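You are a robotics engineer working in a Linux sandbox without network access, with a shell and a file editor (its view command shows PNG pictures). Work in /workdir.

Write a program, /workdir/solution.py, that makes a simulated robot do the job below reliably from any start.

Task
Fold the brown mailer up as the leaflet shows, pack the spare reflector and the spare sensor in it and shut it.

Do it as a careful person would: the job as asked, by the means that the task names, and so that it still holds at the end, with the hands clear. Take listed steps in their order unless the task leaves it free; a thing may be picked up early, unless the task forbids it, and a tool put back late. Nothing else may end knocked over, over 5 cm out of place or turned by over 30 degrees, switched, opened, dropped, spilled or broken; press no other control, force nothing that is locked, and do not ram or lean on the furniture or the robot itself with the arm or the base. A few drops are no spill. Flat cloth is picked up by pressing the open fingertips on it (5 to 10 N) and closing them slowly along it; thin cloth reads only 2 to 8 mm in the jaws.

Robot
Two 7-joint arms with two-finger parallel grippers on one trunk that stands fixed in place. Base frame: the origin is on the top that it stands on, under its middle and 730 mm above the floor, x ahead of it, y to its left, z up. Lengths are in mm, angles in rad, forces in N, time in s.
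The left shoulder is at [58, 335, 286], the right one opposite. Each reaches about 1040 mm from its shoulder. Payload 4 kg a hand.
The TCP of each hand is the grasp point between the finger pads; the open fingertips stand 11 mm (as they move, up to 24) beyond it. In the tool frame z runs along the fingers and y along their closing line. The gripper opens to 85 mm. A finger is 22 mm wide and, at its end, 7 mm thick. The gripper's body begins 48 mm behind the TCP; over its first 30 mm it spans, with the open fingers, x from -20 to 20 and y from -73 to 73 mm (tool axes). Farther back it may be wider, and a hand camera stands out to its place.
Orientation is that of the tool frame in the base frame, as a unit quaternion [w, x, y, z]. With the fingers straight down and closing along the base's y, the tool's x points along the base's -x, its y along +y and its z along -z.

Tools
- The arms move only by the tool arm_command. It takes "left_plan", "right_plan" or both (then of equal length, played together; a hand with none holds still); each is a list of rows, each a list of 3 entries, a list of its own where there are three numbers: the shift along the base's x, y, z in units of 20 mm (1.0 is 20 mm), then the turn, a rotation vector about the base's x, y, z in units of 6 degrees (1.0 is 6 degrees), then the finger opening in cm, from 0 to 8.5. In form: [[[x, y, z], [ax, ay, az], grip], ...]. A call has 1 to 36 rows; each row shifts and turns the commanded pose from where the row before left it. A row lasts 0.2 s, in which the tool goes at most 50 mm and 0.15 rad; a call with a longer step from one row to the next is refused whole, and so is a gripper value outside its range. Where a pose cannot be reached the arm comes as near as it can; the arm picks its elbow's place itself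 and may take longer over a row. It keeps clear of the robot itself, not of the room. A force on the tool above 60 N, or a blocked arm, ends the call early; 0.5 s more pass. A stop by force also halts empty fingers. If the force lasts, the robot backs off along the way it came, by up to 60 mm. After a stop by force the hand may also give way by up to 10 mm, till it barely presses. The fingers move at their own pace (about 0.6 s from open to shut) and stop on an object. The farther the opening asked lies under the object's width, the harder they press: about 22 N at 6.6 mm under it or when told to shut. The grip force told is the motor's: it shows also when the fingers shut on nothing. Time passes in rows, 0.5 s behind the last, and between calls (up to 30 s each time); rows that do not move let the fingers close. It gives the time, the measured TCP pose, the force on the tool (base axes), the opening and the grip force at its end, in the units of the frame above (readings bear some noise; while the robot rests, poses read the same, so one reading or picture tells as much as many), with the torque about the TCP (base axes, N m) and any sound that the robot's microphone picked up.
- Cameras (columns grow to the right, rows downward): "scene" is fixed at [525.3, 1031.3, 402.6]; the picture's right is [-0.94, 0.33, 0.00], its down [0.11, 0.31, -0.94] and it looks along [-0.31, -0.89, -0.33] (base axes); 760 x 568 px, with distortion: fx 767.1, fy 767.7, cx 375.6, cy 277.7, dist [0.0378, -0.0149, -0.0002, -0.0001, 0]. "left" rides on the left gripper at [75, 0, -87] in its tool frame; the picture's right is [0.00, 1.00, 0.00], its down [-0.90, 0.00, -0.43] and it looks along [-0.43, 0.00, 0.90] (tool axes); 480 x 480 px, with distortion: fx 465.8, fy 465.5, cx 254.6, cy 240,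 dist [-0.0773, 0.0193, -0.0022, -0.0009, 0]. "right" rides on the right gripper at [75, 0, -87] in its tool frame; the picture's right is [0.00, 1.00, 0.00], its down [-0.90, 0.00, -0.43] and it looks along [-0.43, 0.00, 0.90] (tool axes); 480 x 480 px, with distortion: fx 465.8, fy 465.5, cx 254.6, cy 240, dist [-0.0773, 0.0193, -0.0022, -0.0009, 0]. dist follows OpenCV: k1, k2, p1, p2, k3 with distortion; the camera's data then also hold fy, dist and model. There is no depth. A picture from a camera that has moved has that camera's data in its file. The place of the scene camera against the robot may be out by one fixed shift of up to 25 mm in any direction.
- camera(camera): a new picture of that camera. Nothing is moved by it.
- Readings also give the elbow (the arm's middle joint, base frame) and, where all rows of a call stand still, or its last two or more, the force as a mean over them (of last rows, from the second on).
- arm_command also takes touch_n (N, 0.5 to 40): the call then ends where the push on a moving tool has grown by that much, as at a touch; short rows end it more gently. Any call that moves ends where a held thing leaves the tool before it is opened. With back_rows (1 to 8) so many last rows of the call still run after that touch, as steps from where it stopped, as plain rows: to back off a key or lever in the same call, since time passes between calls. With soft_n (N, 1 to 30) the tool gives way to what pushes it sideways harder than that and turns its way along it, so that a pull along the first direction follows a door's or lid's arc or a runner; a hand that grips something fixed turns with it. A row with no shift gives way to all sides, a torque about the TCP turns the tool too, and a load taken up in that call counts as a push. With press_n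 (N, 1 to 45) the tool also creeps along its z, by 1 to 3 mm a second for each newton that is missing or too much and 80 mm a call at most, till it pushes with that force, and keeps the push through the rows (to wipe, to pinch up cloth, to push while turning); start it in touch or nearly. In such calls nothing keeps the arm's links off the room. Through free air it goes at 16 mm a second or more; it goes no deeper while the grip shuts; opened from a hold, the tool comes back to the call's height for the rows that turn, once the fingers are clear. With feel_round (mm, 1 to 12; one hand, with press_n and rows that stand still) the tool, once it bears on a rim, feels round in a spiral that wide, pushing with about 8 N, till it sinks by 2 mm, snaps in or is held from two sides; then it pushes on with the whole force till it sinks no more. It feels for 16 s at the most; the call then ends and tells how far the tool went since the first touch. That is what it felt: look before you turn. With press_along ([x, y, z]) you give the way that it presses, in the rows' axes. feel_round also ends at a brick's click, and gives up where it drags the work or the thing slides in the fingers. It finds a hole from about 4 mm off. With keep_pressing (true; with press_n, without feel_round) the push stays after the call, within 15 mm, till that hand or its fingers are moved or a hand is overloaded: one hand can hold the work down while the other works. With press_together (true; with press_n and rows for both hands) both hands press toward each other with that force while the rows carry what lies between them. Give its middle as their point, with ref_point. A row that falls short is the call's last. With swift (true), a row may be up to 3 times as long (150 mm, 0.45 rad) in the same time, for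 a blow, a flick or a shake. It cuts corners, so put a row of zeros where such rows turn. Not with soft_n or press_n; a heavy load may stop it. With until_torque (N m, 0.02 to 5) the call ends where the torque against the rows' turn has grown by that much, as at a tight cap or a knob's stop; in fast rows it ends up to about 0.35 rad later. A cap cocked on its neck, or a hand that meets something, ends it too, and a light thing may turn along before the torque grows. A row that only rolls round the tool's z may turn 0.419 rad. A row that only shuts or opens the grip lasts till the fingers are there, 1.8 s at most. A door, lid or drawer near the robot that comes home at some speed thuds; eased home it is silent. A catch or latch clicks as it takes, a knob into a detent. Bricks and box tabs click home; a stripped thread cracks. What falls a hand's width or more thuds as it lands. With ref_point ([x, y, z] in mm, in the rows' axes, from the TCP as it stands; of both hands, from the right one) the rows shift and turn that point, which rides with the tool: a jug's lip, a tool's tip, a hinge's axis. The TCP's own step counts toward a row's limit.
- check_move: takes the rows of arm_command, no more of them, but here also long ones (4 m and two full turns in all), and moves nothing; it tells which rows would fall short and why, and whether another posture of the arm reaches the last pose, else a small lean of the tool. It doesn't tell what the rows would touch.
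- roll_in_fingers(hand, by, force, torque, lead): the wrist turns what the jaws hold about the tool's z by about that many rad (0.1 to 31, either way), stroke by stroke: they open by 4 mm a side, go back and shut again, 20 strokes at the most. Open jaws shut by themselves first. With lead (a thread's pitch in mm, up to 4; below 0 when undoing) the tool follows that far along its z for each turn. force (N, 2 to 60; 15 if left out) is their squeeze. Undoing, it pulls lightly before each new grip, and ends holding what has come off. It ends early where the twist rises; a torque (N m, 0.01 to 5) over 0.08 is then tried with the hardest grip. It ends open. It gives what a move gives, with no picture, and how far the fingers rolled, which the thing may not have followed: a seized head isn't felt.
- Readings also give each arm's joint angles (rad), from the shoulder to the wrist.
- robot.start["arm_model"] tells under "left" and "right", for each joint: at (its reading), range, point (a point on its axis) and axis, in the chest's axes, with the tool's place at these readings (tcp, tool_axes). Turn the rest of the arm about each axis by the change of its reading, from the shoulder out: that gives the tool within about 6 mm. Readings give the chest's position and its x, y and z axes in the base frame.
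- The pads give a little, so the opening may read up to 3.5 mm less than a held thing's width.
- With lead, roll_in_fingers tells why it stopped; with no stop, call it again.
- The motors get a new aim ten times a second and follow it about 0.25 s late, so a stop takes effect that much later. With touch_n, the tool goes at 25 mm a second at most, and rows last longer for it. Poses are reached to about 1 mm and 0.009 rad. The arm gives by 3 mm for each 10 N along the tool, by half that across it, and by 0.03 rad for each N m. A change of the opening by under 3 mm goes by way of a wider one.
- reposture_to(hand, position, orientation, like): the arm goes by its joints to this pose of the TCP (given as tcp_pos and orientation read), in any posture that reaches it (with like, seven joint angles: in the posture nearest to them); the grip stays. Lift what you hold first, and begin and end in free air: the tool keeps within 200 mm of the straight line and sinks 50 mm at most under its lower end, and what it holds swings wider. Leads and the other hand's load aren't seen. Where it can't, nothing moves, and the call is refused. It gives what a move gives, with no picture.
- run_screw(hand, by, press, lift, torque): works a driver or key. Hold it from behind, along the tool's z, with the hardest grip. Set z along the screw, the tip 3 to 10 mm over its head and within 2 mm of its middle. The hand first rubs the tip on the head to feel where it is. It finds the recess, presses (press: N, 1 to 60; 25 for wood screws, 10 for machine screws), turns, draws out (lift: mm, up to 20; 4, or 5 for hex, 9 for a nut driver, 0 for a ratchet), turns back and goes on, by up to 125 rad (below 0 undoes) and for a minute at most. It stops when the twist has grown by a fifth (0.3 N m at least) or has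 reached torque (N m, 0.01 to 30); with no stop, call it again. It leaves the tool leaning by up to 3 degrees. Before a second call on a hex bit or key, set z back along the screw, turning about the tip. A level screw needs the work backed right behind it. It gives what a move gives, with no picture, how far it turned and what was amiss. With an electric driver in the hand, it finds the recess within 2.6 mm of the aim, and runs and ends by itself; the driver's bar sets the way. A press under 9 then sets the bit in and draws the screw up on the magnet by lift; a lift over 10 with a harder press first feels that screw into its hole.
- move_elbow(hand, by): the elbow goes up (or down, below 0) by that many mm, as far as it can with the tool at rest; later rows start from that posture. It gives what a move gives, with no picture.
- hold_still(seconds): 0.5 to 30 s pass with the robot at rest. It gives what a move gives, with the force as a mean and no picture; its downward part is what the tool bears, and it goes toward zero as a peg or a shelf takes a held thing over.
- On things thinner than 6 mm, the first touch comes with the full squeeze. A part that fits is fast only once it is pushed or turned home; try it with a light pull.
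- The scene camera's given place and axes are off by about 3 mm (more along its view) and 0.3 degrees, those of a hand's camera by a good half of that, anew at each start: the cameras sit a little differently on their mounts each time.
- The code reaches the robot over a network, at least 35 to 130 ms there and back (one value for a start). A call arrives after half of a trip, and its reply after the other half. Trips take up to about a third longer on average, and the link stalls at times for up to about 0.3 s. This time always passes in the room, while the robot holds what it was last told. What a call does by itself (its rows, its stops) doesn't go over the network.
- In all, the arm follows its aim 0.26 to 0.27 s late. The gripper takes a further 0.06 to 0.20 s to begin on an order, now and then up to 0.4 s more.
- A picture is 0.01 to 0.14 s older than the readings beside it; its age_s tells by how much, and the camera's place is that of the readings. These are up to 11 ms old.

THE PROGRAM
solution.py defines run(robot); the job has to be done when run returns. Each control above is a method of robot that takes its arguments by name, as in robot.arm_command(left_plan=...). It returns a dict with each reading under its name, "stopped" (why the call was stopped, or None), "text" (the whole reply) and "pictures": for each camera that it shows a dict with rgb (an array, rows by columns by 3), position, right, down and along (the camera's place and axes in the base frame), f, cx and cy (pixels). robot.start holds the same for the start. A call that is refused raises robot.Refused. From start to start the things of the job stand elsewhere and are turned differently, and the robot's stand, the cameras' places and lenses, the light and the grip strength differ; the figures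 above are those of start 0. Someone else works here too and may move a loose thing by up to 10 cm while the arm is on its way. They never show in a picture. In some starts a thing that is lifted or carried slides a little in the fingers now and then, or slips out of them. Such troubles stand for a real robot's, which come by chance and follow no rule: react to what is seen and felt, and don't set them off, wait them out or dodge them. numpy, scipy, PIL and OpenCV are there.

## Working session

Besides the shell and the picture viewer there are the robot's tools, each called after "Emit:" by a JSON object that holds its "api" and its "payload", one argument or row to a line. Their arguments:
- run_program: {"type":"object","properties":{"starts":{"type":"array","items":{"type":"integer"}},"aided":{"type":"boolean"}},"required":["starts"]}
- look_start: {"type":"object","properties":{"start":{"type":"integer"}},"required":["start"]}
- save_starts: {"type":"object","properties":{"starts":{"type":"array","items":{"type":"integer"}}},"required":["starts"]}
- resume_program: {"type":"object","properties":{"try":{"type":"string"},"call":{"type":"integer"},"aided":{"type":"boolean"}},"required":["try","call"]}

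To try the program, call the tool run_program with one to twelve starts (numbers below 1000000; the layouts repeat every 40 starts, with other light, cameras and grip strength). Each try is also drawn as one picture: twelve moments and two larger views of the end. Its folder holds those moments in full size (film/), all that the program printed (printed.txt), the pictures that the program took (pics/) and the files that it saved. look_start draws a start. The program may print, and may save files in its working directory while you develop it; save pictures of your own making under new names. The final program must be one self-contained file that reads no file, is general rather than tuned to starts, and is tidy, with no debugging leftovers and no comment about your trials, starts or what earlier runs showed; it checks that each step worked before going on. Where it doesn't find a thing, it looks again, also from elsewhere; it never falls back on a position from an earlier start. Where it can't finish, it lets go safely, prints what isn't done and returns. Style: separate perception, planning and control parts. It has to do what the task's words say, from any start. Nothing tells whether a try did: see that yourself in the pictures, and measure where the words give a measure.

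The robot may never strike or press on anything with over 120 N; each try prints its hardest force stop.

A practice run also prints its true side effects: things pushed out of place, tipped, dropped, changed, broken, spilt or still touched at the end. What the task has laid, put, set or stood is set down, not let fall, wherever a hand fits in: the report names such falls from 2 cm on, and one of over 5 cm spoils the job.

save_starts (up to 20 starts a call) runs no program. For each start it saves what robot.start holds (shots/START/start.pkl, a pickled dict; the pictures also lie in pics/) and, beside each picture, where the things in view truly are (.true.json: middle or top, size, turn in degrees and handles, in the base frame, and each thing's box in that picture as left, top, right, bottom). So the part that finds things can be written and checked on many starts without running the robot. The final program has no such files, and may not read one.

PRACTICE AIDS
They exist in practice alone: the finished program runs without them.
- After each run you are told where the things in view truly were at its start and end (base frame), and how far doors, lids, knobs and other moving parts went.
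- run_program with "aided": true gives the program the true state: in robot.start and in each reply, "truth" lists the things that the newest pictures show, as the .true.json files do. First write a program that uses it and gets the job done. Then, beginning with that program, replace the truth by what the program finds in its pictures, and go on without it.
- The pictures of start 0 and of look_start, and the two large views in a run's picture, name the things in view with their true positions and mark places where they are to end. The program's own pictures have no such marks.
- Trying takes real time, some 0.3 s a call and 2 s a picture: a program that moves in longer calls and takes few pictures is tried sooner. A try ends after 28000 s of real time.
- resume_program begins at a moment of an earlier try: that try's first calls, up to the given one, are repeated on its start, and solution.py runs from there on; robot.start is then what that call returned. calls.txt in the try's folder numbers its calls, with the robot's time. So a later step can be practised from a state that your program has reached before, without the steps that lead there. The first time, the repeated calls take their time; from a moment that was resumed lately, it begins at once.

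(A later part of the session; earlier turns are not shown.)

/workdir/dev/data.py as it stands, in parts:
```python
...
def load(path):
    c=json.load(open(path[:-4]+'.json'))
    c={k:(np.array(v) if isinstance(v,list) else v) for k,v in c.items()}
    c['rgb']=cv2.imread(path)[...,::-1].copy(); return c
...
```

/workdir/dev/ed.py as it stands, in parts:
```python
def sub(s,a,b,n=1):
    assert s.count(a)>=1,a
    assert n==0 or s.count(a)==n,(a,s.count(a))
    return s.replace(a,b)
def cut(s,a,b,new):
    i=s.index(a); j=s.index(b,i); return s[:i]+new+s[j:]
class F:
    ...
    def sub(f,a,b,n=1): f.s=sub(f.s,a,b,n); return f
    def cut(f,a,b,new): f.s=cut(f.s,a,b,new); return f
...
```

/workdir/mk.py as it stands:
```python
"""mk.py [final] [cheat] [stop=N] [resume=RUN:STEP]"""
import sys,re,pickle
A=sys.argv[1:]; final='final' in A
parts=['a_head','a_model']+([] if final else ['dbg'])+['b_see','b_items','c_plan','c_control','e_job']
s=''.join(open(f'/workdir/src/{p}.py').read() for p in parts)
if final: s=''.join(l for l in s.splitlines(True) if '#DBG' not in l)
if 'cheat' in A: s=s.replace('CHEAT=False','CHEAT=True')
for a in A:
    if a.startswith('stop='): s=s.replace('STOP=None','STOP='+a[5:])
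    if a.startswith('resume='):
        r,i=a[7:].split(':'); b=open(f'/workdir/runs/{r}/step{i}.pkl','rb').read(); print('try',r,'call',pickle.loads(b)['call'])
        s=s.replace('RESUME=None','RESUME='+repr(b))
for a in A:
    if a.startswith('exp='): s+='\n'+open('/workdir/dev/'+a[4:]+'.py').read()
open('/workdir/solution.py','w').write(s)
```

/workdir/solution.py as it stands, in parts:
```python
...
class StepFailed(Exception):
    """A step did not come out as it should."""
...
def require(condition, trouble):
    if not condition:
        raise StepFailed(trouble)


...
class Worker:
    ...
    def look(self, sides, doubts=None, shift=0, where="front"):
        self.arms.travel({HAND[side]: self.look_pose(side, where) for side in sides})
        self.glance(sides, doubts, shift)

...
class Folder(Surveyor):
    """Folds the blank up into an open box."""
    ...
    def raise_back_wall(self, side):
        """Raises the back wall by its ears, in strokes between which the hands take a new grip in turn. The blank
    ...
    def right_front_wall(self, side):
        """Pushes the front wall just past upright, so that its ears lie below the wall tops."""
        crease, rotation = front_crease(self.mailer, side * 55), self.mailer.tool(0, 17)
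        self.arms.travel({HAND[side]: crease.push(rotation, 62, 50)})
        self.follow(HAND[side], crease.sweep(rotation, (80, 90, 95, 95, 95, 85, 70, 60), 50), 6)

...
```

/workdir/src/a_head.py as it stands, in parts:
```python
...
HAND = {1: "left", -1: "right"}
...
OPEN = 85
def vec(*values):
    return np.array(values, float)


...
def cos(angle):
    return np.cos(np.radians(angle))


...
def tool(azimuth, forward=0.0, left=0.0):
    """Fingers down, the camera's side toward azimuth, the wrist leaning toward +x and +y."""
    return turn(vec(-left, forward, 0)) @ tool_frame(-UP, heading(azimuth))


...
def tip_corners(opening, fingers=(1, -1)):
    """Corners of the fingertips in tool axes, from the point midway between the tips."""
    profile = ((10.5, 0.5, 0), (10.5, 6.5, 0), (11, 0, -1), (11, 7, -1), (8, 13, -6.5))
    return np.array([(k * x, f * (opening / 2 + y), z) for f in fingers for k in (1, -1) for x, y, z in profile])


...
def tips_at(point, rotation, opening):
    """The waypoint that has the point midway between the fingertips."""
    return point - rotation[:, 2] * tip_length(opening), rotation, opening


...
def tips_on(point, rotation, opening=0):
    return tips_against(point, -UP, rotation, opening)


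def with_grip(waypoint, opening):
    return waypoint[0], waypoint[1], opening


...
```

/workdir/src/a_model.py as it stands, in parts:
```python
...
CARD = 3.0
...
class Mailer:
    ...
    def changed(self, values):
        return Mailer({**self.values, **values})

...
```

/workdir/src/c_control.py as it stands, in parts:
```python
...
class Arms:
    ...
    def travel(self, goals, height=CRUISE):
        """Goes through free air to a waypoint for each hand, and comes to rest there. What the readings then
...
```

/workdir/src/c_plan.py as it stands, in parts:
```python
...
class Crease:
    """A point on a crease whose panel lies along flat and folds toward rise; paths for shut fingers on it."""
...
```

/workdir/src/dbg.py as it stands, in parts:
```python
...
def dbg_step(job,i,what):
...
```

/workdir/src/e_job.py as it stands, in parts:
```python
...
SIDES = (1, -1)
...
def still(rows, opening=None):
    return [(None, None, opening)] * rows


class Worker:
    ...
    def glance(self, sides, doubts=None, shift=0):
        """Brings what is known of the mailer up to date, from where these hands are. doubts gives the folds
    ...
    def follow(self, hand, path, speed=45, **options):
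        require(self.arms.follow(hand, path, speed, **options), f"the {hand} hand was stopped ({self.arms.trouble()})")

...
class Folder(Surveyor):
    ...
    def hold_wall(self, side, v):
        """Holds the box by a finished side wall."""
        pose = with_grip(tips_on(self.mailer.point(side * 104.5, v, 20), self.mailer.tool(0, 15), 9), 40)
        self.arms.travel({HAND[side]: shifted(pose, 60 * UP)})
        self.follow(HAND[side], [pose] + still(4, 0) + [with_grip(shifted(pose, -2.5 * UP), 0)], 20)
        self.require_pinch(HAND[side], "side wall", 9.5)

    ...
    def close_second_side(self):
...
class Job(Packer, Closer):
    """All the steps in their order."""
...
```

```bash
cd /workdir && cat dev/ed.py && cat > /tmp/e1.py <<'EOF'
import sys; sys.path.insert(0,'dev')
from ed import F
with F('c_plan') as f:
    f.sub('''def front_crease(mailer, u):''','''class SideWall:
    """Waypoints for the hand that rolls a side wall. The wall's folds are those of its outer panel, of the
    narrow strip on its top, and of its inner panel."""

    V = 30

    def __init__(self, mailer, side):
        self.mailer, self.side = mailer, side
        self.rotation = mailer.tool(0, 17)
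        self.crease = Crease(mailer.point(side * 108, self.V, CARD / 2), side * mailer.u)

    def at(self, u, z, opening=0, tilt=0, width=0):
        """The fingertips about u and at the height z when they stand that wide; tilt leans the wrist inward."""
        rotation = self.mailer.tool(0, 17, -self.side * tilt)
        return with_grip(tips_on(self.mailer.point(self.side * u, self.V, z), rotation, width), opening)

    def astride(self, u, z, width, tilt=0):
        """The open fingers, the inside of the outer one's tip at u and z."""
        return self.at(u - width / 2 * cos(tilt), z, width, tilt, width)

    def under_edge(self, outer, inner, clear=0):
        point = self.crease.at(outer, 70) + 62 * self.crease.along(outer + inner) + (13 + clear) * self.crease.flat
        return tips_on(vec(*point[:2], max(4, point[2] - 25)), self.rotation)

    def on_inner_panel(self, outer, top, inner, radius, opening=0):
        """The finger that is nearer the mailer's middle on the inner panel, at these three folds."""
        along, rotation = self.crease.along, self.rotation
        point = self.crease.at(outer, 63) + 7 * along(outer + top) + radius * along(outer + top + inner)
        inward = along(outer + top + inner + 90)
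        finger = -np.sign(rotation[:, 1] @ self.crease.flat)
        middle = rotation @ vec(0, finger * (opening / 2 + 3.5), 0)
        lead = ((tip_corners(opening, (finger,)) @ rotation.T - middle) @ inward).max()
        return tips_at(point - (lead + CARD / 2) * inward - middle, rotation, opening)

    def on_top(self, v, z, opening=0):
        return with_grip(tips_on(self.mailer.point(self.side * 104, v, z), self.mailer.tool(0, 12)), opening)


def front_crease(mailer, u):''')
with F('e_job') as f:
    f.cut('    def roll_wall(self, side):','    def hold_wall(self, side, v):','''    def bend_wall_over(self, hand, wall):
        """Raises the outer panel, creases the strip on its top and leads the inner panel over the ears."""
        self.arms.travel({hand: wall.under_edge(0, 25, 8)})
        self.follow(hand, [wall.under_edge(*folds) for folds in ((0, 35), (2, 50), (10, 60), (18, 68))]
                    + [wall.on_inner_panel(outer, 10, 62, 36) for outer in (30, 45, 60, 75, 90)], 8)
        self.follow(hand, [wall.on_inner_panel(*state) for state in ((75, 7, 52, 36), (60, 4, 40, 36), (52, 2, 36, 34))], 8)
        self.follow(hand, [wall.on_inner_panel(*state) for state in ((58, 3, 40, 20), (66, 4, 44, 8), (80, 4, 44, 7))], 6)
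        over_strip = ((109, 79), (106, 76), (103, 72), (101, 68), (99, 64), (98, 61), (100, 58), (103, 57))
        self.follow(hand, [wall.at(*place) for place in over_strip] + still(2), 2)
        self.follow(hand, [wall.at(103, 70), wall.at(125, 80), wall.at(160, 80)] + still(2, 50), 8)
        over_ears = ((42, 42, 30), (60, 50, 40), (75, 58, 46), (90, 66, 52))
        self.follow(hand, [wall.on_inner_panel(*folds, 35, 50) for folds in over_ears], 8)

    def bend_wall_again(self, hand, wall):
        """The same for a wall that has been rolled and has sprung open, its inner panel hanging over."""
        self.arms.travel({hand: wall.at(190, 30)})
        self.follow(hand, [wall.at(*place) for place in ((168, 30), (152, 40), (138, 48), (124, 52))], 6)
        self.follow(hand, [wall.at(*place) for place in ((123, 59), (121, 64), (118, 68), (114, 68), (115, 55))] + still(2), 2)
        self.follow(hand, [wall.at(118, 66), wall.at(135, 66), wall.at(175, 60), wall.at(175, 100)], 6)
        self.follow(hand, [wall.astride(168, 100, OPEN)] * 2 + [wall.astride(168, 34, OPEN)], 12)
        raising = ((155, 34, OPEN, 0), (141, 42, OPEN, -6), (126, 50, OPEN, -12), (110, 55, OPEN, -18))
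        self.follow(hand, [wall.astride(*state) for state in raising], 6)
        for width, tilt in ((74, -18), (64, -18), (54, -18), (46, -18), (44, 0)):
            self.follow(hand, [wall.astride(110, 55, width, tilt)], 5, spin=4)

    def roll_wall(self, side):
        """Rolls the side wall over the ears and presses its tabs into their slots. Tells whether they clicked."""
        hand, wall, clicks = HAND[side], SideWall(self.mailer, side), self.arms.clicks
        if self.mailer["top", side] + self.mailer["inner", side] < 78:
            self.bend_wall_over(hand, wall)
        else:
            self.bend_wall_again(hand, wall)
        for width, z in ((44, 28), (40, 16), (40, 6), (30, 6), (22, 7), (15, 8)):
            self.follow(hand, [wall.astride(110, z, width)], 4)
        self.follow(hand, [wall.at(104.5, 8, width=9)] * 3, 3)
        self.follow(hand, [wall.at(105, 7, tilt=3, width=9), wall.at(105.5, 7, tilt=6, width=9)] + still(2), 3)
        self.follow(hand, [wall.at(104.5, 7, width=9)] + still(3, 24), 3)
        self.follow(hand, [wall.on_top(10, 78, 24)] + still(3, 0), 20)
        for v in (10, -30, 35):
            self.follow(hand, [wall.on_top(v, 78), wall.on_top(v, 68)], 20)
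            self.follow(hand, [wall.on_top(v, 58)] * 3, 2)
            if self.arms.clicks > clicks:
                self.follow(hand, [wall.on_top(v, 51)] * 2, 2)
            self.follow(hand, [wall.on_top(v, 78)])
            if self.arms.clicks >= clicks + 2:
                break
        clicked = self.arms.clicks > clicks
        folds = (90, 84, 96) if clicked else (42, 32, 75)
        self.mailer = self.mailer.changed({(panel, side): fold for panel, fold in zip(("outer", "top", "inner"), folds)})
        return clicked

''')
EOF
python3 /tmp/e1.py && python3 - <<'EOF'
import pickle
S=pickle.load(open('/workdir/runs/057_start29/step7.pkl','rb')); print(S['call'],S['arms'],S['mailer'])
EOF
sed -n 205,225p runs/057_start29/calls.txt | cut -c1-150; ls dev
```

```text
def sub(s,a,b,n=1):
    assert s.count(a)>=1,a
    assert n==0 or s.count(a)==n,(a,s.count(a))
    return s.replace(a,b)
def cut(s,a,b,new):
    i=s.index(a); j=s.index(b,i); return s[:i]+new+s[j:]
class F:
    def __init__(f,n): f.p=f'/workdir/src/{n}.py'; f.s=open(f.p).read()
    def sub(f,a,b,n=1): f.s=sub(f.s,a,b,n); return f
    def cut(f,a,b,new): f.s=cut(f.s,a,b,new); return f
    def __enter__(f): return f
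    def __exit__(f,t,*a):
        if t is None: open(f.p,'w').write(f.s)
181 ({'left': (array([275.16780233, 104.86533226, 103.8898024 ]), array([[ 9.78147293e-01,  7.92857081e-04, -2.07911625e-01],
       [ 7.75531251e-04, -9.99999686e-01, -1.64844256e-04],
       [-2.07911691e-01,  0.00000000e+00, -9.78147601e-01]])), 'right': (array([ 258.4977514 , -104.5       ,   40.51394131]), array([[ 0.89122023,  0.        , -0.45357083],
       [ 0.        , -1.        ,  0.        ],
       [-0.45357083,  0.        , -0.89122023]]))}, {'left': 0, 'right': 0}) {'front': np.float64(69.93494171666137), 'back': np.float64(89.55571950483757), 'lid': 0.0, 'tuck': 0.0, ('back ear', 1): np.float64(87.0), ('front ear', 1): np.float64(80.78999500778029), ('outer', 1): 90, ('top', 1): 84, ('inner', 1): 96, ('wing', 1): 0.0, ('back ear', -1): np.float64(87.0), ('front ear', -1): np.float64(83.98081721838615), ('outer', -1): 0.0, ('top', -1): 0.0, ('inner', -1): np.float64(30.584482100246305), ('wing', -1): 0.0, 'x': np.float64(280.21123696669855), 'y': np.float64(0.8692982915683679), 'yaw': np.float64(90.04542736925487)}
205 525.8 s arm_command
206 527.8 s arm_command
207 528.6 s arm_command
208 529.9 s arm_command
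209 531.9 s arm_command
210 532.7 s arm_command
211 534.4 s arm_command
212 536.5 s arm_command
213 537.3 s arm_command
214 539.3 s arm_command
215 540.7 s arm_command
216 542.1 s arm_command
217 545.3 s arm_command
218 545.4 s camera
219 545.5 s camera
220 552.0 s arm_command
221 555.2 s arm_command
222 557.6 s arm_command
223 557.7 s camera
224 561.5 s arm_command
225 568.3 s arm_command
base.py
cam.py
data.py
dry.py
ed.py
fake.py
lay.py
lib.py
log.txt
m.py
model.py
p1.py
p2.py
p3.py
p4.py
probe.py
roll_stats.py
s1.py
s2.py
s3.py
sheet.py
sim_pass.py
sim_pass2.py
t_col.py
t_flat.py
t_item.py
t_item0.py
t_mos.py
t_plan.py
t_res.py
t_track.py
top.py
x1.py
x_drift.py
x_edge.py
x_el.py
```

```bash
cd /workdir && cat > dev/x_again.py <<'EOF'
def run(robot):
    job = Job(robot)
    aim, grip = job.arms.aim, job.arms.grip
    dbg_step(job, 0, '')
    job.arms.aim, job.arms.grip = aim, grip
    NCALL[0] = 217
    job.mailer = job.mailer.changed({("outer", -1): 42, ("top", -1): 32, ("inner", -1): 75, 'back': 85, 'front': 87})
    job.glance(SIDES, {(n, -1): job.mailer[n, -1] for n in ("outer", "top", "inner")}, 40)
    job.close_second_side()
EOF
python3 mk.py resume=057_start29:7 exp=x_again
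```

```text
try 057_start29 call 181
```

Emit:
{"api": "resume_program", "payload": {
  "try": "057_start29",
  "call": 217,
  "aided": true
}}

```text
start 29: the program crashed; ended at 553 s after 4 calls; force stops 2, the hardest at 74 N; side effects: none; picture: runs/058_start29/film.png
truly, at the start (base frame, mm): brown mailer middle [216.0, 4.0, 2.0], turned 61.0 degrees; spare reflector middle [256.0, 285.0, 9.0], turned -178.0 degrees; brown mailer inside top [212.0, 6.0, 3.0], turned 61.0 degrees; spare sensor middle [238.0, -290.0, 11.0], turned -83.0 degrees; brown mailer front wall middle [301.0, -44.0, 2.0], turned to 0.0 degrees (shut 90.0, open 0.0); brown mailer right inner wall middle [318.0, 186.0, 2.0], turned to 0.0 degrees (shut 90.0, open 0.0); brown mailer left front ear middle [234.0, -161.0, 2.0], turned to -0.0 degrees (shut 90.0, open 0.0); brown mailer right wall top middle [301.0, 156.0, 2.0], turned to 0.0 degrees (shut 90.0, open 0.0); brown mailer right front ear middle [366.0, 74.0, 2.0], turned to -0.0 degrees (shut 90.0, open 0.0); brown mailer right outer wall middle [284.0, 126.0, 2.0], turned to 0.0 degrees (shut 90.0, open 0.0); brown mailer right back ear middle [197.0, 169.0, 2.0], turned to 0.0 degrees (shut 90.0, open 0.0); brown mailer left outer wall middle [147.0, -118.0, 2.0], turned to 0.0 degrees (shut 90.0, open 0.0); brown mailer left wall top middle [130.0, -149.0, 2.0], turned to 0.0 degrees (shut 90.0, open 0.0); brown mailer left inner wall middle [114.0, -179.0, 2.0], turned to 0.0 degrees (shut 90.0, open 0.0); brown mailer right lid wing middle [104.0, 205.0, 2.0], turned to 0.0 degrees (shut 90.0, open 0.0); brown mailer back wall middle [130.0, 52.0, 2.0], turned to -0.0 degrees (shut 90.0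, open 0.0)
truly, at the end (base frame, mm): brown mailer middle [205.0, -20.0, 2.0], turned 60.0 degrees; spare reflector middle [265.0, 321.0, 9.0], turned -180.0 degrees; brown mailer inside top [202.0, -18.0, 3.0], turned 60.0 degrees; spare sensor middle [259.0, -321.0, 11.0], turned -180.0 degrees; brown mailer right wall top middle [293.0, 131.0, 2.0], turned to 0.1 degrees (shut 90.0, open 0.0); brown mailer right inner wall middle [311.0, 161.0, 2.0], turned to 0.0 degrees (shut 90.0, open 0.0); brown mailer right outer wall middle [276.0, 101.0, 2.0], turned to 0.0 degrees (shut 90.0, open 0.0); brown mailer right back ear middle [190.0, 145.0, 2.0], turned to 0.0 degrees (shut 90.0, open 0.0); brown mailer right front ear middle [357.0, 48.0, 2.0], turned to 0.0 degrees (shut 90.0, open 0.0); brown mailer right lid wing middle [97.0, 183.0, 2.0], turned to 0.0 degrees (shut 90.0, open 0.0); brown mailer back wall middle [120.0, 30.0, 2.0], turned to -0.0 degrees (shut 90.0, open 0.0); brown mailer front wall middle [290.0, -69.0, 2.0], turned to 0.0 degrees (shut 90.0, open 0.0); brown mailer lid middle [37.0, 78.0, 2.0], turned to -0.0 degrees (shut 90.0, open 0.0); brown mailer tuck flap middle [-43.0, 125.0, 2.0], turned to 0.0 degrees (shut 90.0, open 0.0); brown mailer left back ear middle [54.0, -87.0, 2.0], turned to 0.2 degrees (shut 90.0, open 0.0); brown mailer left outer wall middle [135.0, -141.0, 2.0], turned to 0.0 degrees (shut 90.0, open 0.0)
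truly, parts that move: brown mailer front wall turns from 90 (shut) to 0 (open) degrees: 0 at the start, 0 to 1.3 on the way, 0 at the end; brown mailer right inner wall turns from 90 (shut) to 0 (open) degrees: 0 at the start, 0 to 0 on the way, 0 at the end; brown mailer left front ear turns from 90 (shut) to 0 (open) degrees: -0 at the start, -0 to 0.1 on the way, 0.1 at the end; brown mailer right wall top turns from 90 (shut) to 0 (open) degrees: 0 at the start, 0 to 0.1 on the way, 0.1 at the end; brown mailer right front ear turns from 90 (shut) to 0 (open) degrees: -0 at the start, -0 to 0.1 on the way, 0 at the end; brown mailer right outer wall turns from 90 (shut) to 0 (open) degrees: 0 at the start, 0 to 0.2 on the way, 0 at the end; brown mailer right back ear turns from 90 (shut) to 0 (open) degrees: 0 at the start, -0.1 to 0.2 on the way, 0 at the end; brown mailer left outer wall turns from 90 (shut) to 0 (open) degrees: 0 at the start, 0 to 0.3 on the way, 0 at the end
Traceback (most recent call last):
  File "solution.py", line 1775, in run
    job.close_second_side()
    ~~~~~~~~~~~~~~~~~~~~~^^
  File "solution.py", line 1627, in close_second_side
    self.hold_wall(1, 25)
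    ~~~~~~~~~~~~~~^^^^^^^
  File "solution.py", line 1615, in hold_wall
    self.require_pinch(HAND[side], "side wall", 9.5)
    ~~~~~~~~~~~~~~~~~~^^^^^^^^^^^^^^^^^^^^^^^^^^^^^^
  File "solution.py", line 1195, in require_pinch
    require(abs(self.arms.opening(hand) - thickness) < 2 + thickness / 6, f"the {hand} hand missed the {what}")
    ~~~~~~~^^^^^^^^^^^^^^^^^^^^^^^^^^^^^^^^^^^^^^^^^^^^^^^^^^^^^^^^^^^^^^^^^^^^^^^^^^^^^^^^^^^^^^^^^^^^^^^^^^^^
  File "solution.py", line 1137, in require
    raise StepFailed(trouble)
<run_path>.StepFailed: the left hand missed the side wall
```

```bash
cd /workdir && grep -n "STEP 3" -A32 runs/057_start29/log.txt | cut -c1-200; head -20 runs/058_start29/log.txt | cut -c1-250; ls runs/058_start29; diff <(head -217 runs/057_start29/calls.txt) <(head -217 runs/058_start29/calls.txt) | head -20
```

```text
49:STEP 3 the front wall call=45 clock=106
50-#46 go_home:1062 l 351,322,332 g61 EL47,378,704 sw47 | 
51-REPOSTURE left [419.8 249.6 329.9] sw-56 None
52-#48 go_home:1062 r 314,-320,330 g51 sw-71 | 
53-REPOSTURE right [ 419.9 -249.5  329.5] sw-53 None
54-#50 fetch_blank:1394 l 418,250,180 g61 sw-92 r 421,-251,180 g51 sw-95 | 
55-check left right every row is in reach
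56-handle 1 40 (0, 0, 0) -90 (40, 45, 3.0) (180, 0)
57-#52 fetch_blank:1406 l 363,93,250 g85 sw-79 r 196,60,164 g85 | 
58-#53 pin:1149 r 195,61,23 g85 | 
59-#54 pin:1150 r 196,61,13 e0,1,10 F-1,-2,21 g86 | 
60-#55 pin:1154 r 196,61,13 e0,1,20 F-4,-8,42 g86 | 
61-SEEN#56 fetch_blank:1409 mis=0.002 215.2,4.2,60.7 
62-#57 fetch_blank:1413 l 363,-33,29 g0 sw-58 | 
63-#58 fetch_blank:1414 l 349,-22,57 e12,-4,5 F14,-6,3 g0 sw-56 | x=214 y=6 F=31 
64-#59 fetch_blank:1415 l 312,-3,68 e3,0,0 F3,-2,1 g0 sw-53 | F=80 
65-#60 ease_back:1385 l 360,-30,28 g0 sw-50 | F=38 
66-#61 fetch_blank:1417 l 363,93,250 g85 sw-49 | 
67-SEEN#62 fetch_blank:1417 mis=0.002 213.9,6.4,61.0 F=37
68-#63 fetch_blank:1420 l 330,-10,80 g60 | 
69-#64 fetch_blank:1421 l 310,-1,60 F4,-1,0 g3 | F=70 
70-#65 fetch_blank:1423 r 198,64,49 e-42,184,-111 F2,4,4 g85 sw-111 | stopped in row 3 (right hand): the held thing left the tool; the commanded pose is now the measured one
71-#66 fetch_blank:1423 r 240,-123,157 e0,-3,-3 g85 sw-47 | 
72-#67 fetch_blank:1424 l 368,40,60 g3 | x=280 y=0 yaw=90 
73-#68 pin:1149 r 226,-17,23 g85 sw-75 | 
74-#69 pin:1150 r 227,-16,14 e-1,-1,10 F-1,-5,26 g86 sw-71 | 
75-#70 fold_front_wall:1435 l 393,40,93 g60 | F=38 
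76-#71 fold_front_wall:1437 l 364,151,250 g85 sw-54 | 
77-SEEN#72 fold_front_wall:1437 mis=0.003 278.9,-0.0,90.3 F=37
78-#73 fold_front_wall:1440 l 424,36,35 g0 | 
79-#74 fold_front_wall:1441 l 320,38,62 e3,1,1 F8,1,1 g0 | F=136 rfe=-3 lfe=-3 tilt1 
80-#75 fold_front_wall:1444 l 308,38,40 e6,1,13 F8,4,30 g0 | F=162 rfe=-79 lfe=-79 
81-#76 fold_front_wall:1445 l 385,38,77 g0 | F=87 rfe=-39 lfe=-39 
SEEN#219 run:1774 mis=0.181 296.1,62.1,98.1 lO=45 lT=33 lI=48 OFF x:296/205 y:62/-20 yaw:98/60 F:86/0 rfe:81/0 rbe:87/0 rO:91/0 rT:84/0 rI:96/0 lfe:84/0
#220 hold_wall:1613 l 264,162,108 g40 sw-104 | x=205 y=-20 yaw=60 
#221 hold_wall:1614 l 265,162,45 g0 sw-111 | 
calls.txt
film
film.png
log.txt
pics
printed.txt
shots.jsonl
solution.py
tracks.pkl
3,6c3,6
< 3 9.8 s arm_command
< 4 17.8 s reposture_to
< 5 22.0 s arm_command
< 6 22.1 s camera
---
> 3 9.9 s arm_command
> 4 17.9 s reposture_to
> 5 22.1 s arm_command
> 6 22.2 s camera
16,17c16,17
< 16 38.2 s camera
< 17 38.4 s camera
---
> 16 38.1 s camera
> 17 38.3 s camera
19,54c19,54
< 19 49.8 s reposture_to
< 20 52.0 s arm_command
< 21 52.1 s check_move
```

View /workdir/runs/058_start29/film.png

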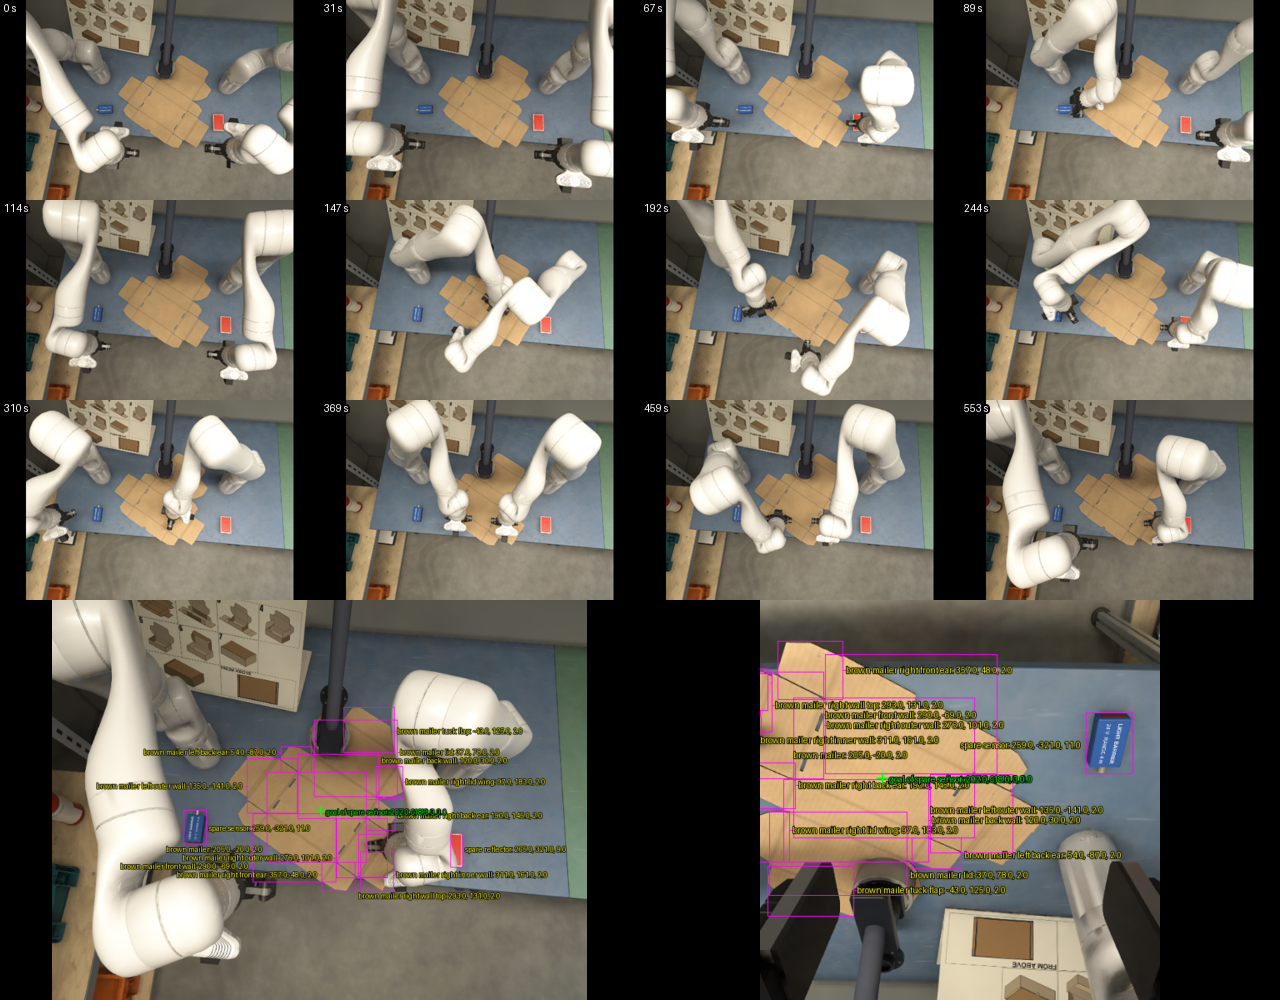

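```bash
cd /workdir && cat > /tmp/e2.py <<'EOF'
import sys; sys.path.insert(0,'dev')
from ed import F
with F('e_job') as f:
    f.cut('    def roll_wall(self, side):','        for width, z in ((44, 28)','''    def seat_wall(self, hand, wall):
        """Closes the fingers low on the rolled wall so that its tabs find their slots, and presses them home.
        Tells whether they clicked."""
        clicks = self.arms.clicks
''')
    f.cut('        clicked = self.arms.clicks > clicks\n','    def hold_wall(self, side, v):','''        return self.arms.clicks > clicks

    def is_rolled(self, side):
        return self.mailer["top", side] + self.mailer["inner", side] > 78

    def roll_wall(self, side):
        """Rolls the side wall over the ears till its tabs click home."""
        hand, panels = HAND[side], [(panel, side) for panel in ("outer", "top", "inner")]
        for _ in range(3):
            wall = SideWall(self.mailer, side)
            bend = self.bend_wall_again if self.is_rolled(side) else self.bend_wall_over
            bend(hand, wall)
            if self.seat_wall(hand, wall):
                self.mailer = self.mailer.changed(dict(zip(panels, (90, 90, 90))))
                return
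            self.look([side], dict(zip(panels, (42, 32, 75))), 8)
        raise StepFailed("the side wall does not click home")

''')
    f.sub('''        self.raise_back_wall(1)
        self.right_front_wall(1)
        require(self.roll_wall(1), "the first side wall did not click home")
''','''        require(not self.is_rolled(1), "the half-rolled side wall is in the way of the back ear")
        self.raise_back_wall(1)
        self.right_front_wall(1)
        self.roll_wall(1)
''')
    f.sub('''        require(self.roll_wall(-1), "the second side wall did not click home")''','''        self.roll_wall(-1)''')
EOF
python3 /tmp/e2.py && cat > dev/x_again.py <<'EOF'
def _over(self, hand, wall):
    self.arms.travel({hand: wall.under_edge(0, 25, 8)})
    self.follow(hand, [wall.under_edge(*folds) for folds in ((0, 35), (2, 50), (10, 60), (18, 68))]
                + [wall.on_inner_panel(outer, 10, 62, 36) for outer in (30, 45, 60, 75, 90)], 8)
    self.follow(hand, [wall.on_inner_panel(*state) for state in ((75, 7, 52, 36), (60, 4, 40, 36), (52, 2, 36, 34))], 8)
    self.follow(hand, [wall.at(160, 85)] + still(2, 50), 8)
    over_ears = ((42, 2, 50), (60, 4, 70), (75, 6, 90), (90, 8, 107))
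    self.follow(hand, [wall.on_inner_panel(*folds, 35, 50) for folds in over_ears], 8)
Folder.bend_wall_over = _over
EOF
python3 mk.py stop=8 exp=x_again && python3 -c "import ast;ast.parse(open('solution.py').read())"
```

```text
(no output)
```

Emit:
{"api": "run_program", "payload": {
  "starts": [14,29],
  "aided": true
}}

```text
start 14: the program ran to its end; ended at 563 s after 233 calls; force stops 0; side effects: mailer flap is still touched; picture: runs/059_start14/film.png
truly, at the start (base frame, mm): brown mailer middle [279.0, 33.0, 2.0], turned 102.0 degrees; spare reflector middle [207.0, 354.0, 9.0], turned 82.0 degrees; brown mailer inside top [275.0, 32.0, 3.0], turned 102.0 degrees; spare sensor middle [159.0, -261.0, 11.0], turned 146.0 degrees; brown mailer left front ear middle [401.0, -79.0, 2.0], turned to -0.0 degrees (shut 90.0, open 0.0); brown mailer right front ear middle [346.0, 185.0, 2.0], turned to -0.0 degrees (shut 90.0, open 0.0); brown mailer left wall top middle [315.0, -138.0, 2.0], turned to 0.0 degrees (shut 90.0, open 0.0); brown mailer left outer wall middle [307.0, -104.0, 2.0], turned to 0.0 degrees (shut 90.0, open 0.0); brown mailer left inner wall middle [321.0, -172.0, 2.0], turned to 0.0 degrees (shut 90.0, open 0.0); brown mailer front wall middle [375.0, 53.0, 2.0], turned to 0.0 degrees (shut 90.0, open 0.0); brown mailer right outer wall middle [251.0, 170.0, 2.0], turned to 0.0 degrees (shut 90.0, open 0.0); brown mailer right wall top middle [244.0, 204.0, 2.0], turned to 0.0 degrees (shut 90.0, open 0.0); brown mailer right inner wall middle [237.0, 238.0, 2.0], turned to 0.0 degrees (shut 90.0, open 0.0); brown mailer left back ear middle [212.0, -118.0, 2.0], turned to 0.0 degrees (shut 90.0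, open 0.0); brown mailer right back ear middle [157.0, 146.0, 2.0], turned to 0.0 degrees (shut 90.0, open 0.0); brown mailer back wall middle [183.0, 13.0, 2.0], turned to -0.0 degrees (shut 90.0, open 0.0)
truly, at the end (base frame, mm): brown mailer middle [294.0, -3.0, 19.0], turned 85.0 degrees; spare reflector middle [207.0, 354.0, 9.0], turned 82.0 degrees; brown mailer inside top [290.0, -2.0, 19.0], turned 85.0 degrees; spare sensor middle [159.0, -261.0, 11.0], turned 146.0 degrees; brown mailer right inner wall middle [288.0, 122.0, 85.0], turned to 74.1 degrees (shut 90.0, open 0.0); brown mailer right front ear middle [333.0, 101.0, 59.0], turned to 86.4 degrees (shut 90.0, open 0.0); brown mailer left front ear middle [313.0, -112.0, 60.0], turned to 86.4 degrees (shut 90.0, open 0.0); brown mailer right wall top middle [295.0, 149.0, 68.0], turned to 28.8 degrees (shut 90.0, open 0.0); brown mailer front wall middle [352.0, -8.0, 67.0], turned to 86.6 degrees (shut 90.0, open 0.0); brown mailer right outer wall middle [300.0, 127.0, 42.0], turned to 48.8 degrees (shut 90.0, open 0.0); brown mailer left inner wall middle [271.0, -206.0, 35.0], turned to 29.6 degrees (shut 90.0, open 0.0); brown mailer left outer wall middle [281.0, -142.0, 19.0], turned to 0.5 degrees (shut 90.0, open 0.0); brown mailer left wall top middle [277.0, -177.0, 20.0], turned to 0.7 degrees (shut 90.0, open 0.0); brown mailer right back ear middle [228.0, 109.0, 42.0], turned to 89.3 degrees (shut 90.0, open 0.0); brown mailer left back ear middle [208.0, -100.0, 43.0], turned to 89.3 degrees (shut 90.0, open 0.0); brown mailer right lid wing middle [128.0, 134.0, 64.0], turned to 0.1 degrees (shut 90.0, open 0.0)
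truly, parts that move: brown mailer left front ear turns from 90 (shut) to 0 (open) degrees: -0 at the start, -78.8 to 168 on the way, 86.4 at the end; brown mailer right front ear turns from 90 (shut) to 0 (open) degrees: -0 at the start, -78.8 to 169 on the way, 86.4 at the end; brown mailer left wall top turns from 90 (shut) to 0 (open) degrees: 0 at the start, 0 to 12 on the way, 0.7 at the end; brown mailer left outer wall turns from 90 (shut) to 0 (open) degrees: 0 at the start, -0.1 to 1.4 on the way, 0.5 at the end; brown mailer left inner wall turns from 90 (shut) to 0 (open) degrees: 0 at the start, 0 to 66.1 on the way, 29.6 at the end; brown mailer front wall turns from 90 (shut) to 0 (open) degrees: 0 at the start, 0 to 161.9 on the way, 86.6 at the end; brown mailer right outer wall turns from 90 (shut) to 0 (open) degrees: 0 at the start, -0.1 to 90.5 on the way, 48.8 at the end; brown mailer right wall top turns from 90 (shut) to 0 (open) degrees: 0 at the start, 0 to 59.6 on the way, 28.8 at the end
close first side: the side wall does not click home
close first side: the half-rolled side wall is in the way of the back ear
close first side: the half-rolled side wall is in the way of the back ear
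close first side: the half-rolled side wall is in the way of the back ear
Not done: the back wall and the first side wall, and all that comes after it.

start 29: the program ran to its end; ended at 614 s after 258 calls; force stops 0; side effects: none; picture: runs/059_start29/film.png
truly, at the start (base frame, mm): brown mailer middle [216.0, 4.0, 2.0], turned 61.0 degrees; spare reflector middle [256.0, 285.0, 9.0], turned -178.0 degrees; brown mailer inside top [212.0, 6.0, 3.0], turned 61.0 degrees; spare sensor middle [238.0, -290.0, 11.0], turned -83.0 degrees; brown mailer front wall middle [301.0, -44.0, 2.0], turned to 0.0 degrees (shut 90.0, open 0.0); brown mailer right inner wall middle [318.0, 186.0, 2.0], turned to 0.0 degrees (shut 90.0, open 0.0); brown mailer left front ear middle [234.0, -161.0, 2.0], turned to -0.0 degrees (shut 90.0, open 0.0); brown mailer right wall top middle [301.0, 156.0, 2.0], turned to 0.0 degrees (shut 90.0, open 0.0); brown mailer right front ear middle [366.0, 74.0, 2.0], turned to -0.0 degrees (shut 90.0, open 0.0); brown mailer right outer wall middle [284.0, 126.0, 2.0], turned to 0.0 degrees (shut 90.0, open 0.0); brown mailer right back ear middle [197.0, 169.0, 2.0], turned to 0.0 degrees (shut 90.0, open 0.0); brown mailer left outer wall middle [147.0, -118.0, 2.0], turned to 0.0 degrees (shut 90.0, open 0.0); brown mailer left wall top middle [130.0, -149.0, 2.0], turned to 0.0 degrees (shut 90.0, open 0.0); brown mailer left inner wall middle [114.0, -179.0, 2.0], turned to 0.0 degrees (shut 90.0, open 0.0); brown mailer right lid wing middle [104.0, 205.0, 2.0], turned to 0.0 degrees (shut 90.0, open 0.0); brown mailer back wall middle [130.0, 52.0, 2.0], turned to -0.0 degrees (shut 90.0, open 0.0)
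truly, at the end (base frame, mm): brown mailer middle [291.0, -4.0, 2.0], turned 85.0 degrees; spare reflector middle [263.0, 320.0, 9.0], turned -180.0 degrees; brown mailer inside top [287.0, -4.0, 3.0], turned 85.0 degrees; spare sensor middle [259.0, -320.0, 11.0], turned -180.0 degrees; brown mailer right inner wall middle [302.0, 119.0, 70.0], turned to 75.7 degrees (shut 90.0, open 0.0); brown mailer right wall top middle [304.0, 146.0, 52.0], turned to 27.5 degrees (shut 90.0, open 0.0); brown mailer right front ear middle [339.0, 100.0, 33.0], turned to 84.8 degrees (shut 90.0, open 0.0); brown mailer left front ear middle [320.0, -115.0, 33.0], turned to 84.6 degrees (shut 90.0, open 0.0); brown mailer right outer wall middle [302.0, 124.0, 25.0], turned to 48.5 degrees (shut 90.0, open 0.0); brown mailer front wall middle [359.0, -10.0, 33.0], turned to 86.8 degrees (shut 90.0, open 0.0); brown mailer right back ear middle [234.0, 106.0, 44.0], turned to 89.4 degrees (shut 90.0, open 0.0); brown mailer left back ear middle [216.0, -104.0, 44.0], turned to 89.2 degrees (shut 90.0, open 0.0); brown mailer left inner wall middle [274.0, -209.0, 18.0], turned to 28.5 degrees (shut 90.0, open 0.0); brown mailer right lid wing middle [144.0, 129.0, 93.0], turned to 0.1 degrees (shut 90.0, open 0.0); brown mailer left outer wall middle [279.0, -144.0, 2.0], turned to 0.5 degrees (shut 90.0, open 0.0); brown mailer left lid wing middle [124.0, -111.0, 93.0], turned to 0.1 degrees (shut 90.0, open 0.0)
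truly, parts that move: brown mailer front wall turns from 90 (shut) to 0 (open) degrees: 0 at the start, 0 to 161.8 on the way, 86.8 at the end; brown mailer right inner wall turns from 90 (shut) to 0 (open) degrees: 0 at the start, 0 to 140.5 on the way, 75.7 at the end; brown mailer left front ear turns from 90 (shut) to 0 (open) degrees: -0 at the start, -78.8 to 165.6 on the way, 84.6 at the end; brown mailer right wall top turns from 90 (shut) to 0 (open) degrees: 0 at the start, 0 to 58.8 on the way, 27.5 at the end; brown mailer right front ear turns from 90 (shut) to 0 (open) degrees: -0 at the start, -78.8 to 166.1 on the way, 84.8 at the end; brown mailer right outer wall turns from 90 (shut) to 0 (open) degrees: 0 at the start, -0.1 to 90.5 on the way, 48.5 at the end; brown mailer right back ear turns from 90 (shut) to 0 (open) degrees: 0 at the start, 0 to 172 on the way, 89.4 at the end; brown mailer left outer wall turns from 90 (shut) to 0 (open) degrees: 0 at the start, -0.1 to 1.5 on the way, 0.5 at the end
close first side: the side wall does not click home
close first side: the half-rolled side wall is in the way of the back ear
close first side: the half-rolled side wall is in the way of the back ear
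close first side: the half-rolled side wall is in the way of the back ear
Not done: the back wall and the first side wall, and all that comes after it.
```

```bash
cd /workdir && for s in 14 29; do grep "_over:" -A48 runs/059_start$s/log.txt | cut -c1-150 | sed -n 4,52p; echo; done
```

```text
#132 _over:1783 l 260,161,112 g50 sw-99 | rO=70 rI=38 
#133 _over:1785 l 258,101,83 F-1,-1,5 g54 sw-101 | rfe=90 rO=90 rT=13 rI=70 
#134 seat_wall:1589 l 259,90,54 F0,7,8 g49 sw-108 | x=280 y=0 rT=9 rI=130 
#135 seat_wall:1589 l 258,91,45 e-1,0,4 F-3,4,14 g49 sw-108 | rI=141 
#136 seat_wall:1589 l 257,91,38 e-1,1,7 F-4,8,19 g51 sw-105 | rT=15 rI=139 
#137 seat_wall:1589 l 259,92,37 e0,-3,5 F-2,-2,10 g51 sw-110 | yaw=90 
#138 seat_wall:1589 l 260,94,36 e0,-5,3 F-1,-8,4 g51 sw-109 | x=282 y=2 
#139 seat_wall:1589 l 259,97,37 e0,-6,3 F-1,-9,3 g50 sw-106 | y=5 rT=17 
#140 seat_wall:1590 l 259,98,37 e0,-7,3 F-2,-12,5 g50 sw-107 | 
#141 seat_wall:1591 l 260,100,36 e0,-4,2 F-1,-5,2 g52 sw-114 | rT=21 rI=136 
#142 seat_wall:1592 l 260,99,36 e1,-6,3 F-1,-10,6 g49 sw-103 | rT=31 rI=132 
#143 seat_wall:1593 l 265,102,58 e-12,-3,-46 F3,5,15 g30 sw-113 | yaw=92 rT=38 rI=129 stopped in row 3 (left hand): the held thing left the tool; the 
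#144 seat_wall:1593 l 264,103,58 e-13,-2,-46 g24 sw-107 | rT=25 stopped in row 2 (left hand): the held thing left the tool; the commanded pose is now 
#145 seat_wall:1593 l 276,105,103 g0 sw-100 | x=287 y=3 yaw=89 rfe=86 rO=55 rT=16 rI=90 lbe=91 
#146 seat_wall:1595 l 276,105,93 g0 sw-102 | rO=52 rT=18 rI=100 
#147 seat_wall:1596 l 276,104,91 e-1,-1,7 F-3,2,19 g0 sw-100 | rfe=91 
#148 seat_wall:1599 l 277,105,105 g0 sw-109 | rfe=86 rI=90 
#149 seat_wall:1595 l 316,105,94 g0 sw-111 | rI=100 
#150 seat_wall:1596 l 317,104,91 e0,-1,7 F-3,1,17 g0 sw-110 | rfe=91 
#151 seat_wall:1599 l 318,105,103 g0 sw-106 | rfe=87 rI=92 
#152 seat_wall:1595 l 252,104,93 g0 sw-102 | rI=101 
#153 seat_wall:1596 l 252,104,91 e0,-1,7 F-4,1,23 g0 sw-100 | rfe=89 
#154 seat_wall:1599 l 253,105,104 g0 sw-99 | rfe=86 rI=92 
#155 roll_wall:1617 l 367,150,248 g85 sw-102 | rT=16 rI=81 
SEEN#156 roll_wall:1617 mis=0.000 283.0,-0.1,86.9 rO=47 rT=24 rI=72 OFF x:283/287 y:-0/3 yaw:87/89 F:73/87 rT:24/16 rI:72/81
#157 bend_wall_again:1574 l 269,190,57 g0 sw-115 | 
#158 bend_wall_again:1575 l 267,125,79 g0 sw-109 | rfe=90 rO=90 tilt1 
#159 bend_wall_again:1576 l 266,116,90 e0,0,9 F-4,3,24 g0 sw-112 | rT=22 rI=84 
#160 bend_wall_again:1577 l 270,176,126 g0 sw-104 | rO=52 rT=16 rI=81 
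#161 bend_wall_again:1578 l 264,126,46 g85 sw-113 | rfe=86 
#162 bend_wall_again:1580 l 261,75,83 g85 sw-80 | rfe=90 rO=90 tilt1 
#163 bend_wall_again:1582 l 262,81,85 g74 sw-83 | tilt1 
#164 bend_wall_again:1582 l 263,87,86 g65 sw-83 | x=289 tilt1 
#165 bend_wall_again:1582 l 264,92,86 g54 sw-85 | y=1 tilt1 
#166 bend_wall_again:1582 l 265,97,86 g46 sw-84 | tilt1 
#167 bend_wall_again:1582 l 265,89,80 F0,2,1 g44 sw-109 | yaw=87 rT=18 rI=94 lbe=93 
#168 seat_wall:1589 l 265,89,51 g44 sw-109 | rT=22 rI=116 
#169 seat_wall:1589 l 266,91,41 F2,4,2 g40 sw-113 | rI=125 
#170 seat_wall:1589 l 266,92,32 F1,6,6 g41 sw-110 | y=-1 
#171 seat_wall:1589 l 267,95,32 g29 sw-108 | rT=24 rI=134 stopped in row 2 (left hand): the held thing left the tool; the commanded pose is now the me
#172 seat_wall:1589 l 266,96,32 g30 sw-110 | 
#173 seat_wall:1589 l 266,99,33 g22 sw-109 | rT=37 rI=129 stopped in row 2 (left hand): the held thing left the tool; the commanded pose is now the me
#174 seat_wall:1589 l 266,99,33 g22 sw-109 | 
#175 seat_wall:1589 l 266,103,34 g16 sw-109 | rT=45 rI=127 
#176 seat_wall:1590 l 266,105,34 g9 sw-108 | rT=57 rI=122 
#177 seat_wall:1591 l 267,104,37 e2,0,3 F2,4,2 g10 sw-117 | rT=59 rI=120 tilt1 
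#178 seat_wall:1592 l 267,105,33 g24 sw-109 | rT=49 rI=122 
#179 seat_wall:1593 l 284,104,104 g0 sw-103 | rfe=86 rO=52 rT=30 rI=81 
#180 seat_wall:1595 l 284,104,94 g0 sw-106 | x=291 rI=88 

#160 _over:1783 l 258,162,111 g50 sw-99 | rfe=87 rO=69 rI=38 
#161 _over:1785 l 256,101,82 F-1,1,4 g53 sw-101 | rfe=90 rO=90 rT=14 rI=68 
#162 seat_wall:1589 l 255,93,54 e-2,3,2 F-2,7,8 g49 sw-109 | x=281 rT=7 rI=111 lbe=91 
#163 seat_wall:1589 l 256,94,43 e-1,3,3 F-1,10,14 g45 sw-110 | y=-2 rI=134 
#164 seat_wall:1589 l 257,94,38 e-1,2,7 F-2,10,26 g47 sw-111 | rT=10 rI=140 
#165 seat_wall:1589 l 257,94,38 e-1,-2,6 F-3,-3,20 g47 sw-110 | 
#166 seat_wall:1589 l 257,95,38 e0,-5,5 F-3,-7,17 g46 sw-110 | 
#167 seat_wall:1589 l 258,98,38 e0,-6,4 F-4,-10,15 g46 sw-107 | y=1 
#168 seat_wall:1590 l 258,99,38 e0,-6,4 F-2,-10,11 g46 sw-109 | y=3 
#169 seat_wall:1591 l 258,101,38 e0,-3,3 F-1,-2,12 g46 sw-118 | rT=15 rI=138 
#170 seat_wall:1592 l 258,99,38 e0,-6,5 F-1,-10,14 g46 sw-106 | rT=11 rI=140 
#171 seat_wall:1593 l 270,106,76 e-5,1,-28 F2,2,4 g30 sw-106 | x=283 y=-1 yaw=88 rO=87 rT=5 rI=108 stopped in row 4 (left hand): the held thing left t
#172 seat_wall:1593 l 274,105,101 g0 sw-103 | x=285 rfe=86 rO=63 rT=3 rI=98 lbe=92 
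#173 seat_wall:1595 l 275,105,92 g0 sw-105 | rO=61 rI=112 
#174 seat_wall:1596 l 276,105,90 e0,0,6 F-2,2,24 g0 sw-103 | 
#175 seat_wall:1599 l 274,106,102 g0 sw-99 | rO=59 rI=100 
#176 seat_wall:1595 l 314,106,91 e-2,1,-3 g0 sw-111 | rO=55 rI=114 
#177 seat_wall:1596 l 314,105,90 e-1,0,6 F-4,2,24 g0 sw-111 | 
#178 seat_wall:1599 l 314,104,101 e-1,0,-3 g0 sw-106 | rI=102 
#179 seat_wall:1595 l 248,104,92 g0 sw-100 | rO=53 rI=114 
#180 seat_wall:1596 l 249,104,91 e-2,-1,7 F-5,0,24 g0 sw-101 | 
#181 seat_wall:1599 l 249,106,102 g0 sw-102 | rI=103 
#182 roll_wall:1617 l 366,150,248 g85 sw-102 | rI=84 
SEEN#183 roll_wall:1617 mis=0.000 283.4,-1.1,87.6 rO=49 rT=21 rI=69 OFF F:71/87 rT:21/2 rI:69/84
#184 bend_wall_again:1574 l 268,189,51 e0,-1,-5 g0 sw-115 | 
#185 bend_wall_again:1575 l 265,126,78 g0 sw-113 | rfe=89 rO=86 
#186 bend_wall_again:1576 l 265,114,91 e-1,-1,10 F-4,3,30 g0 sw-111 | rO=90 rI=100 
#187 bend_wall_again:1577 l 266,174,125 g0 sw-103 | rO=52 rI=84 
#188 bend_wall_again:1578 l 261,125,47 g85 sw-114 | rfe=85 rO=49 rI=93 
#189 bend_wall_again:1580 l 258,74,82 g85 sw-86 | rfe=89 rO=88 rI=84 
#190 bend_wall_again:1582 l 260,79,85 g74 sw-84 | 
#191 bend_wall_again:1582 l 261,84,86 g64 sw-86 | 
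#192 bend_wall_again:1582 l 262,90,86 g54 sw-87 | y=-3 yaw=86 rI=88 
#193 bend_wall_again:1582 l 263,95,86 g49 sw-87 | x=287 rO=86 rI=91 
#194 bend_wall_again:1582 l 262,88,80 g44 sw-107 | rO=89 rI=108 
#195 seat_wall:1589 l 262,88,51 g44 sw-113 | rT=7 rI=131 
#196 seat_wall:1589 l 263,90,40 g38 sw-112 | rI=140 
#197 seat_wall:1589 l 263,90,31 F2,3,2 g38 sw-113 | rT=11 lbe=94 
#198 seat_wall:1589 l 263,94,31 g30 sw-111 | rT=23 rI=135 
#199 seat_wall:1589 l 264,99,32 g20 sw-112 | rT=40 rI=128 
#200 seat_wall:1589 l 264,102,34 g13 sw-113 | rT=52 rI=124 tilt1 
#201 seat_wall:1590 l 263,104,33 g9 sw-111 | rT=57 
#202 seat_wall:1591 l 265,102,36 F0,2,4 g10 sw-119 | rT=59 rI=121 tilt1 
#203 seat_wall:1592 l 264,104,33 g24 sw-108 | rT=49 rI=123 
#204 seat_wall:1593 l 282,103,103 g0 sw-107 | rfe=85 rO=52 rT=30 rI=84 
#205 seat_wall:1595 l 282,103,93 g0 sw-107 | rI=89 
#206 seat_wall:1596 l 282,102,91 e-1,-1,7 F-3,-1,19 g0 sw-104 | rfe=88 
#207 seat_wall:1599 l 281,102,103 g0 sw-106 | rfe=85 rI=84 
#208 seat_wall:1595 l 321,100,93 g0 sw-115 | rO=50 rI=89 
```

```bash
cd /workdir && cat > /tmp/e3.py <<'EOF'
import sys; sys.path.insert(0,'dev')
from ed import F
with F('e_job') as f:
    f.cut('        self.arms.travel({hand: wall.at(190, 30)})','        self.follow(hand, [wall.astride(168, 100, OPEN)]','''        self.arms.travel({hand: wall.at(185, 30, tilt=-22)})
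        self.follow(hand, [wall.at(*place, tilt=-22) for place in ((162, 30), (146, 40), (131, 48), (118, 54))], 6)
        over_strip = ((117, 62, -22), (115, 69, -22), (108, 69, -22), (105, 66, -22), (104, 62, -18), (103, 59, -8), (103, 56, 0))
        self.follow(hand, [wall.at(u, z, tilt=tilt) for u, z, tilt in over_strip] + still(2), 2, spin=3)
        self.follow(hand, [wall.at(*place) for place in ((106, 68), (130, 72), (170, 100))], 6)
''')
EOF
python3 /tmp/e3.py && cat > dev/x_again.py <<'EOF'
def _over(self, hand, wall):
    self.arms.travel({hand: wall.under_edge(0, 25, 8)})
    self.follow(hand, [wall.under_edge(*folds) for folds in ((0, 35), (2, 50), (10, 60), (18, 68))]
                + [wall.on_inner_panel(outer, 10, 62, 36) for outer in (30, 45, 60, 75, 90)], 8)
    self.follow(hand, [wall.on_inner_panel(*state) for state in ((90, 10, 80, 30), (90, 10, 100, 25), (90, 10, 113, 25))], 4)
    self.follow(hand, [wall.at(90, 85), wall.at(125, 85), wall.at(160, 85)] + still(2, 50), 8)
    over_ears = ((42, 42, 30), (60, 50, 40), (75, 58, 46), (90, 66, 52))
    self.follow(hand, [wall.on_inner_panel(*folds, 35, 50) for folds in over_ears], 8)
Folder.bend_wall_over = _over
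EOF
python3 mk.py stop=8 exp=x_again && python3 -c "import ast;ast.parse(open('solution.py').read())"
```

```text
(no output)
```

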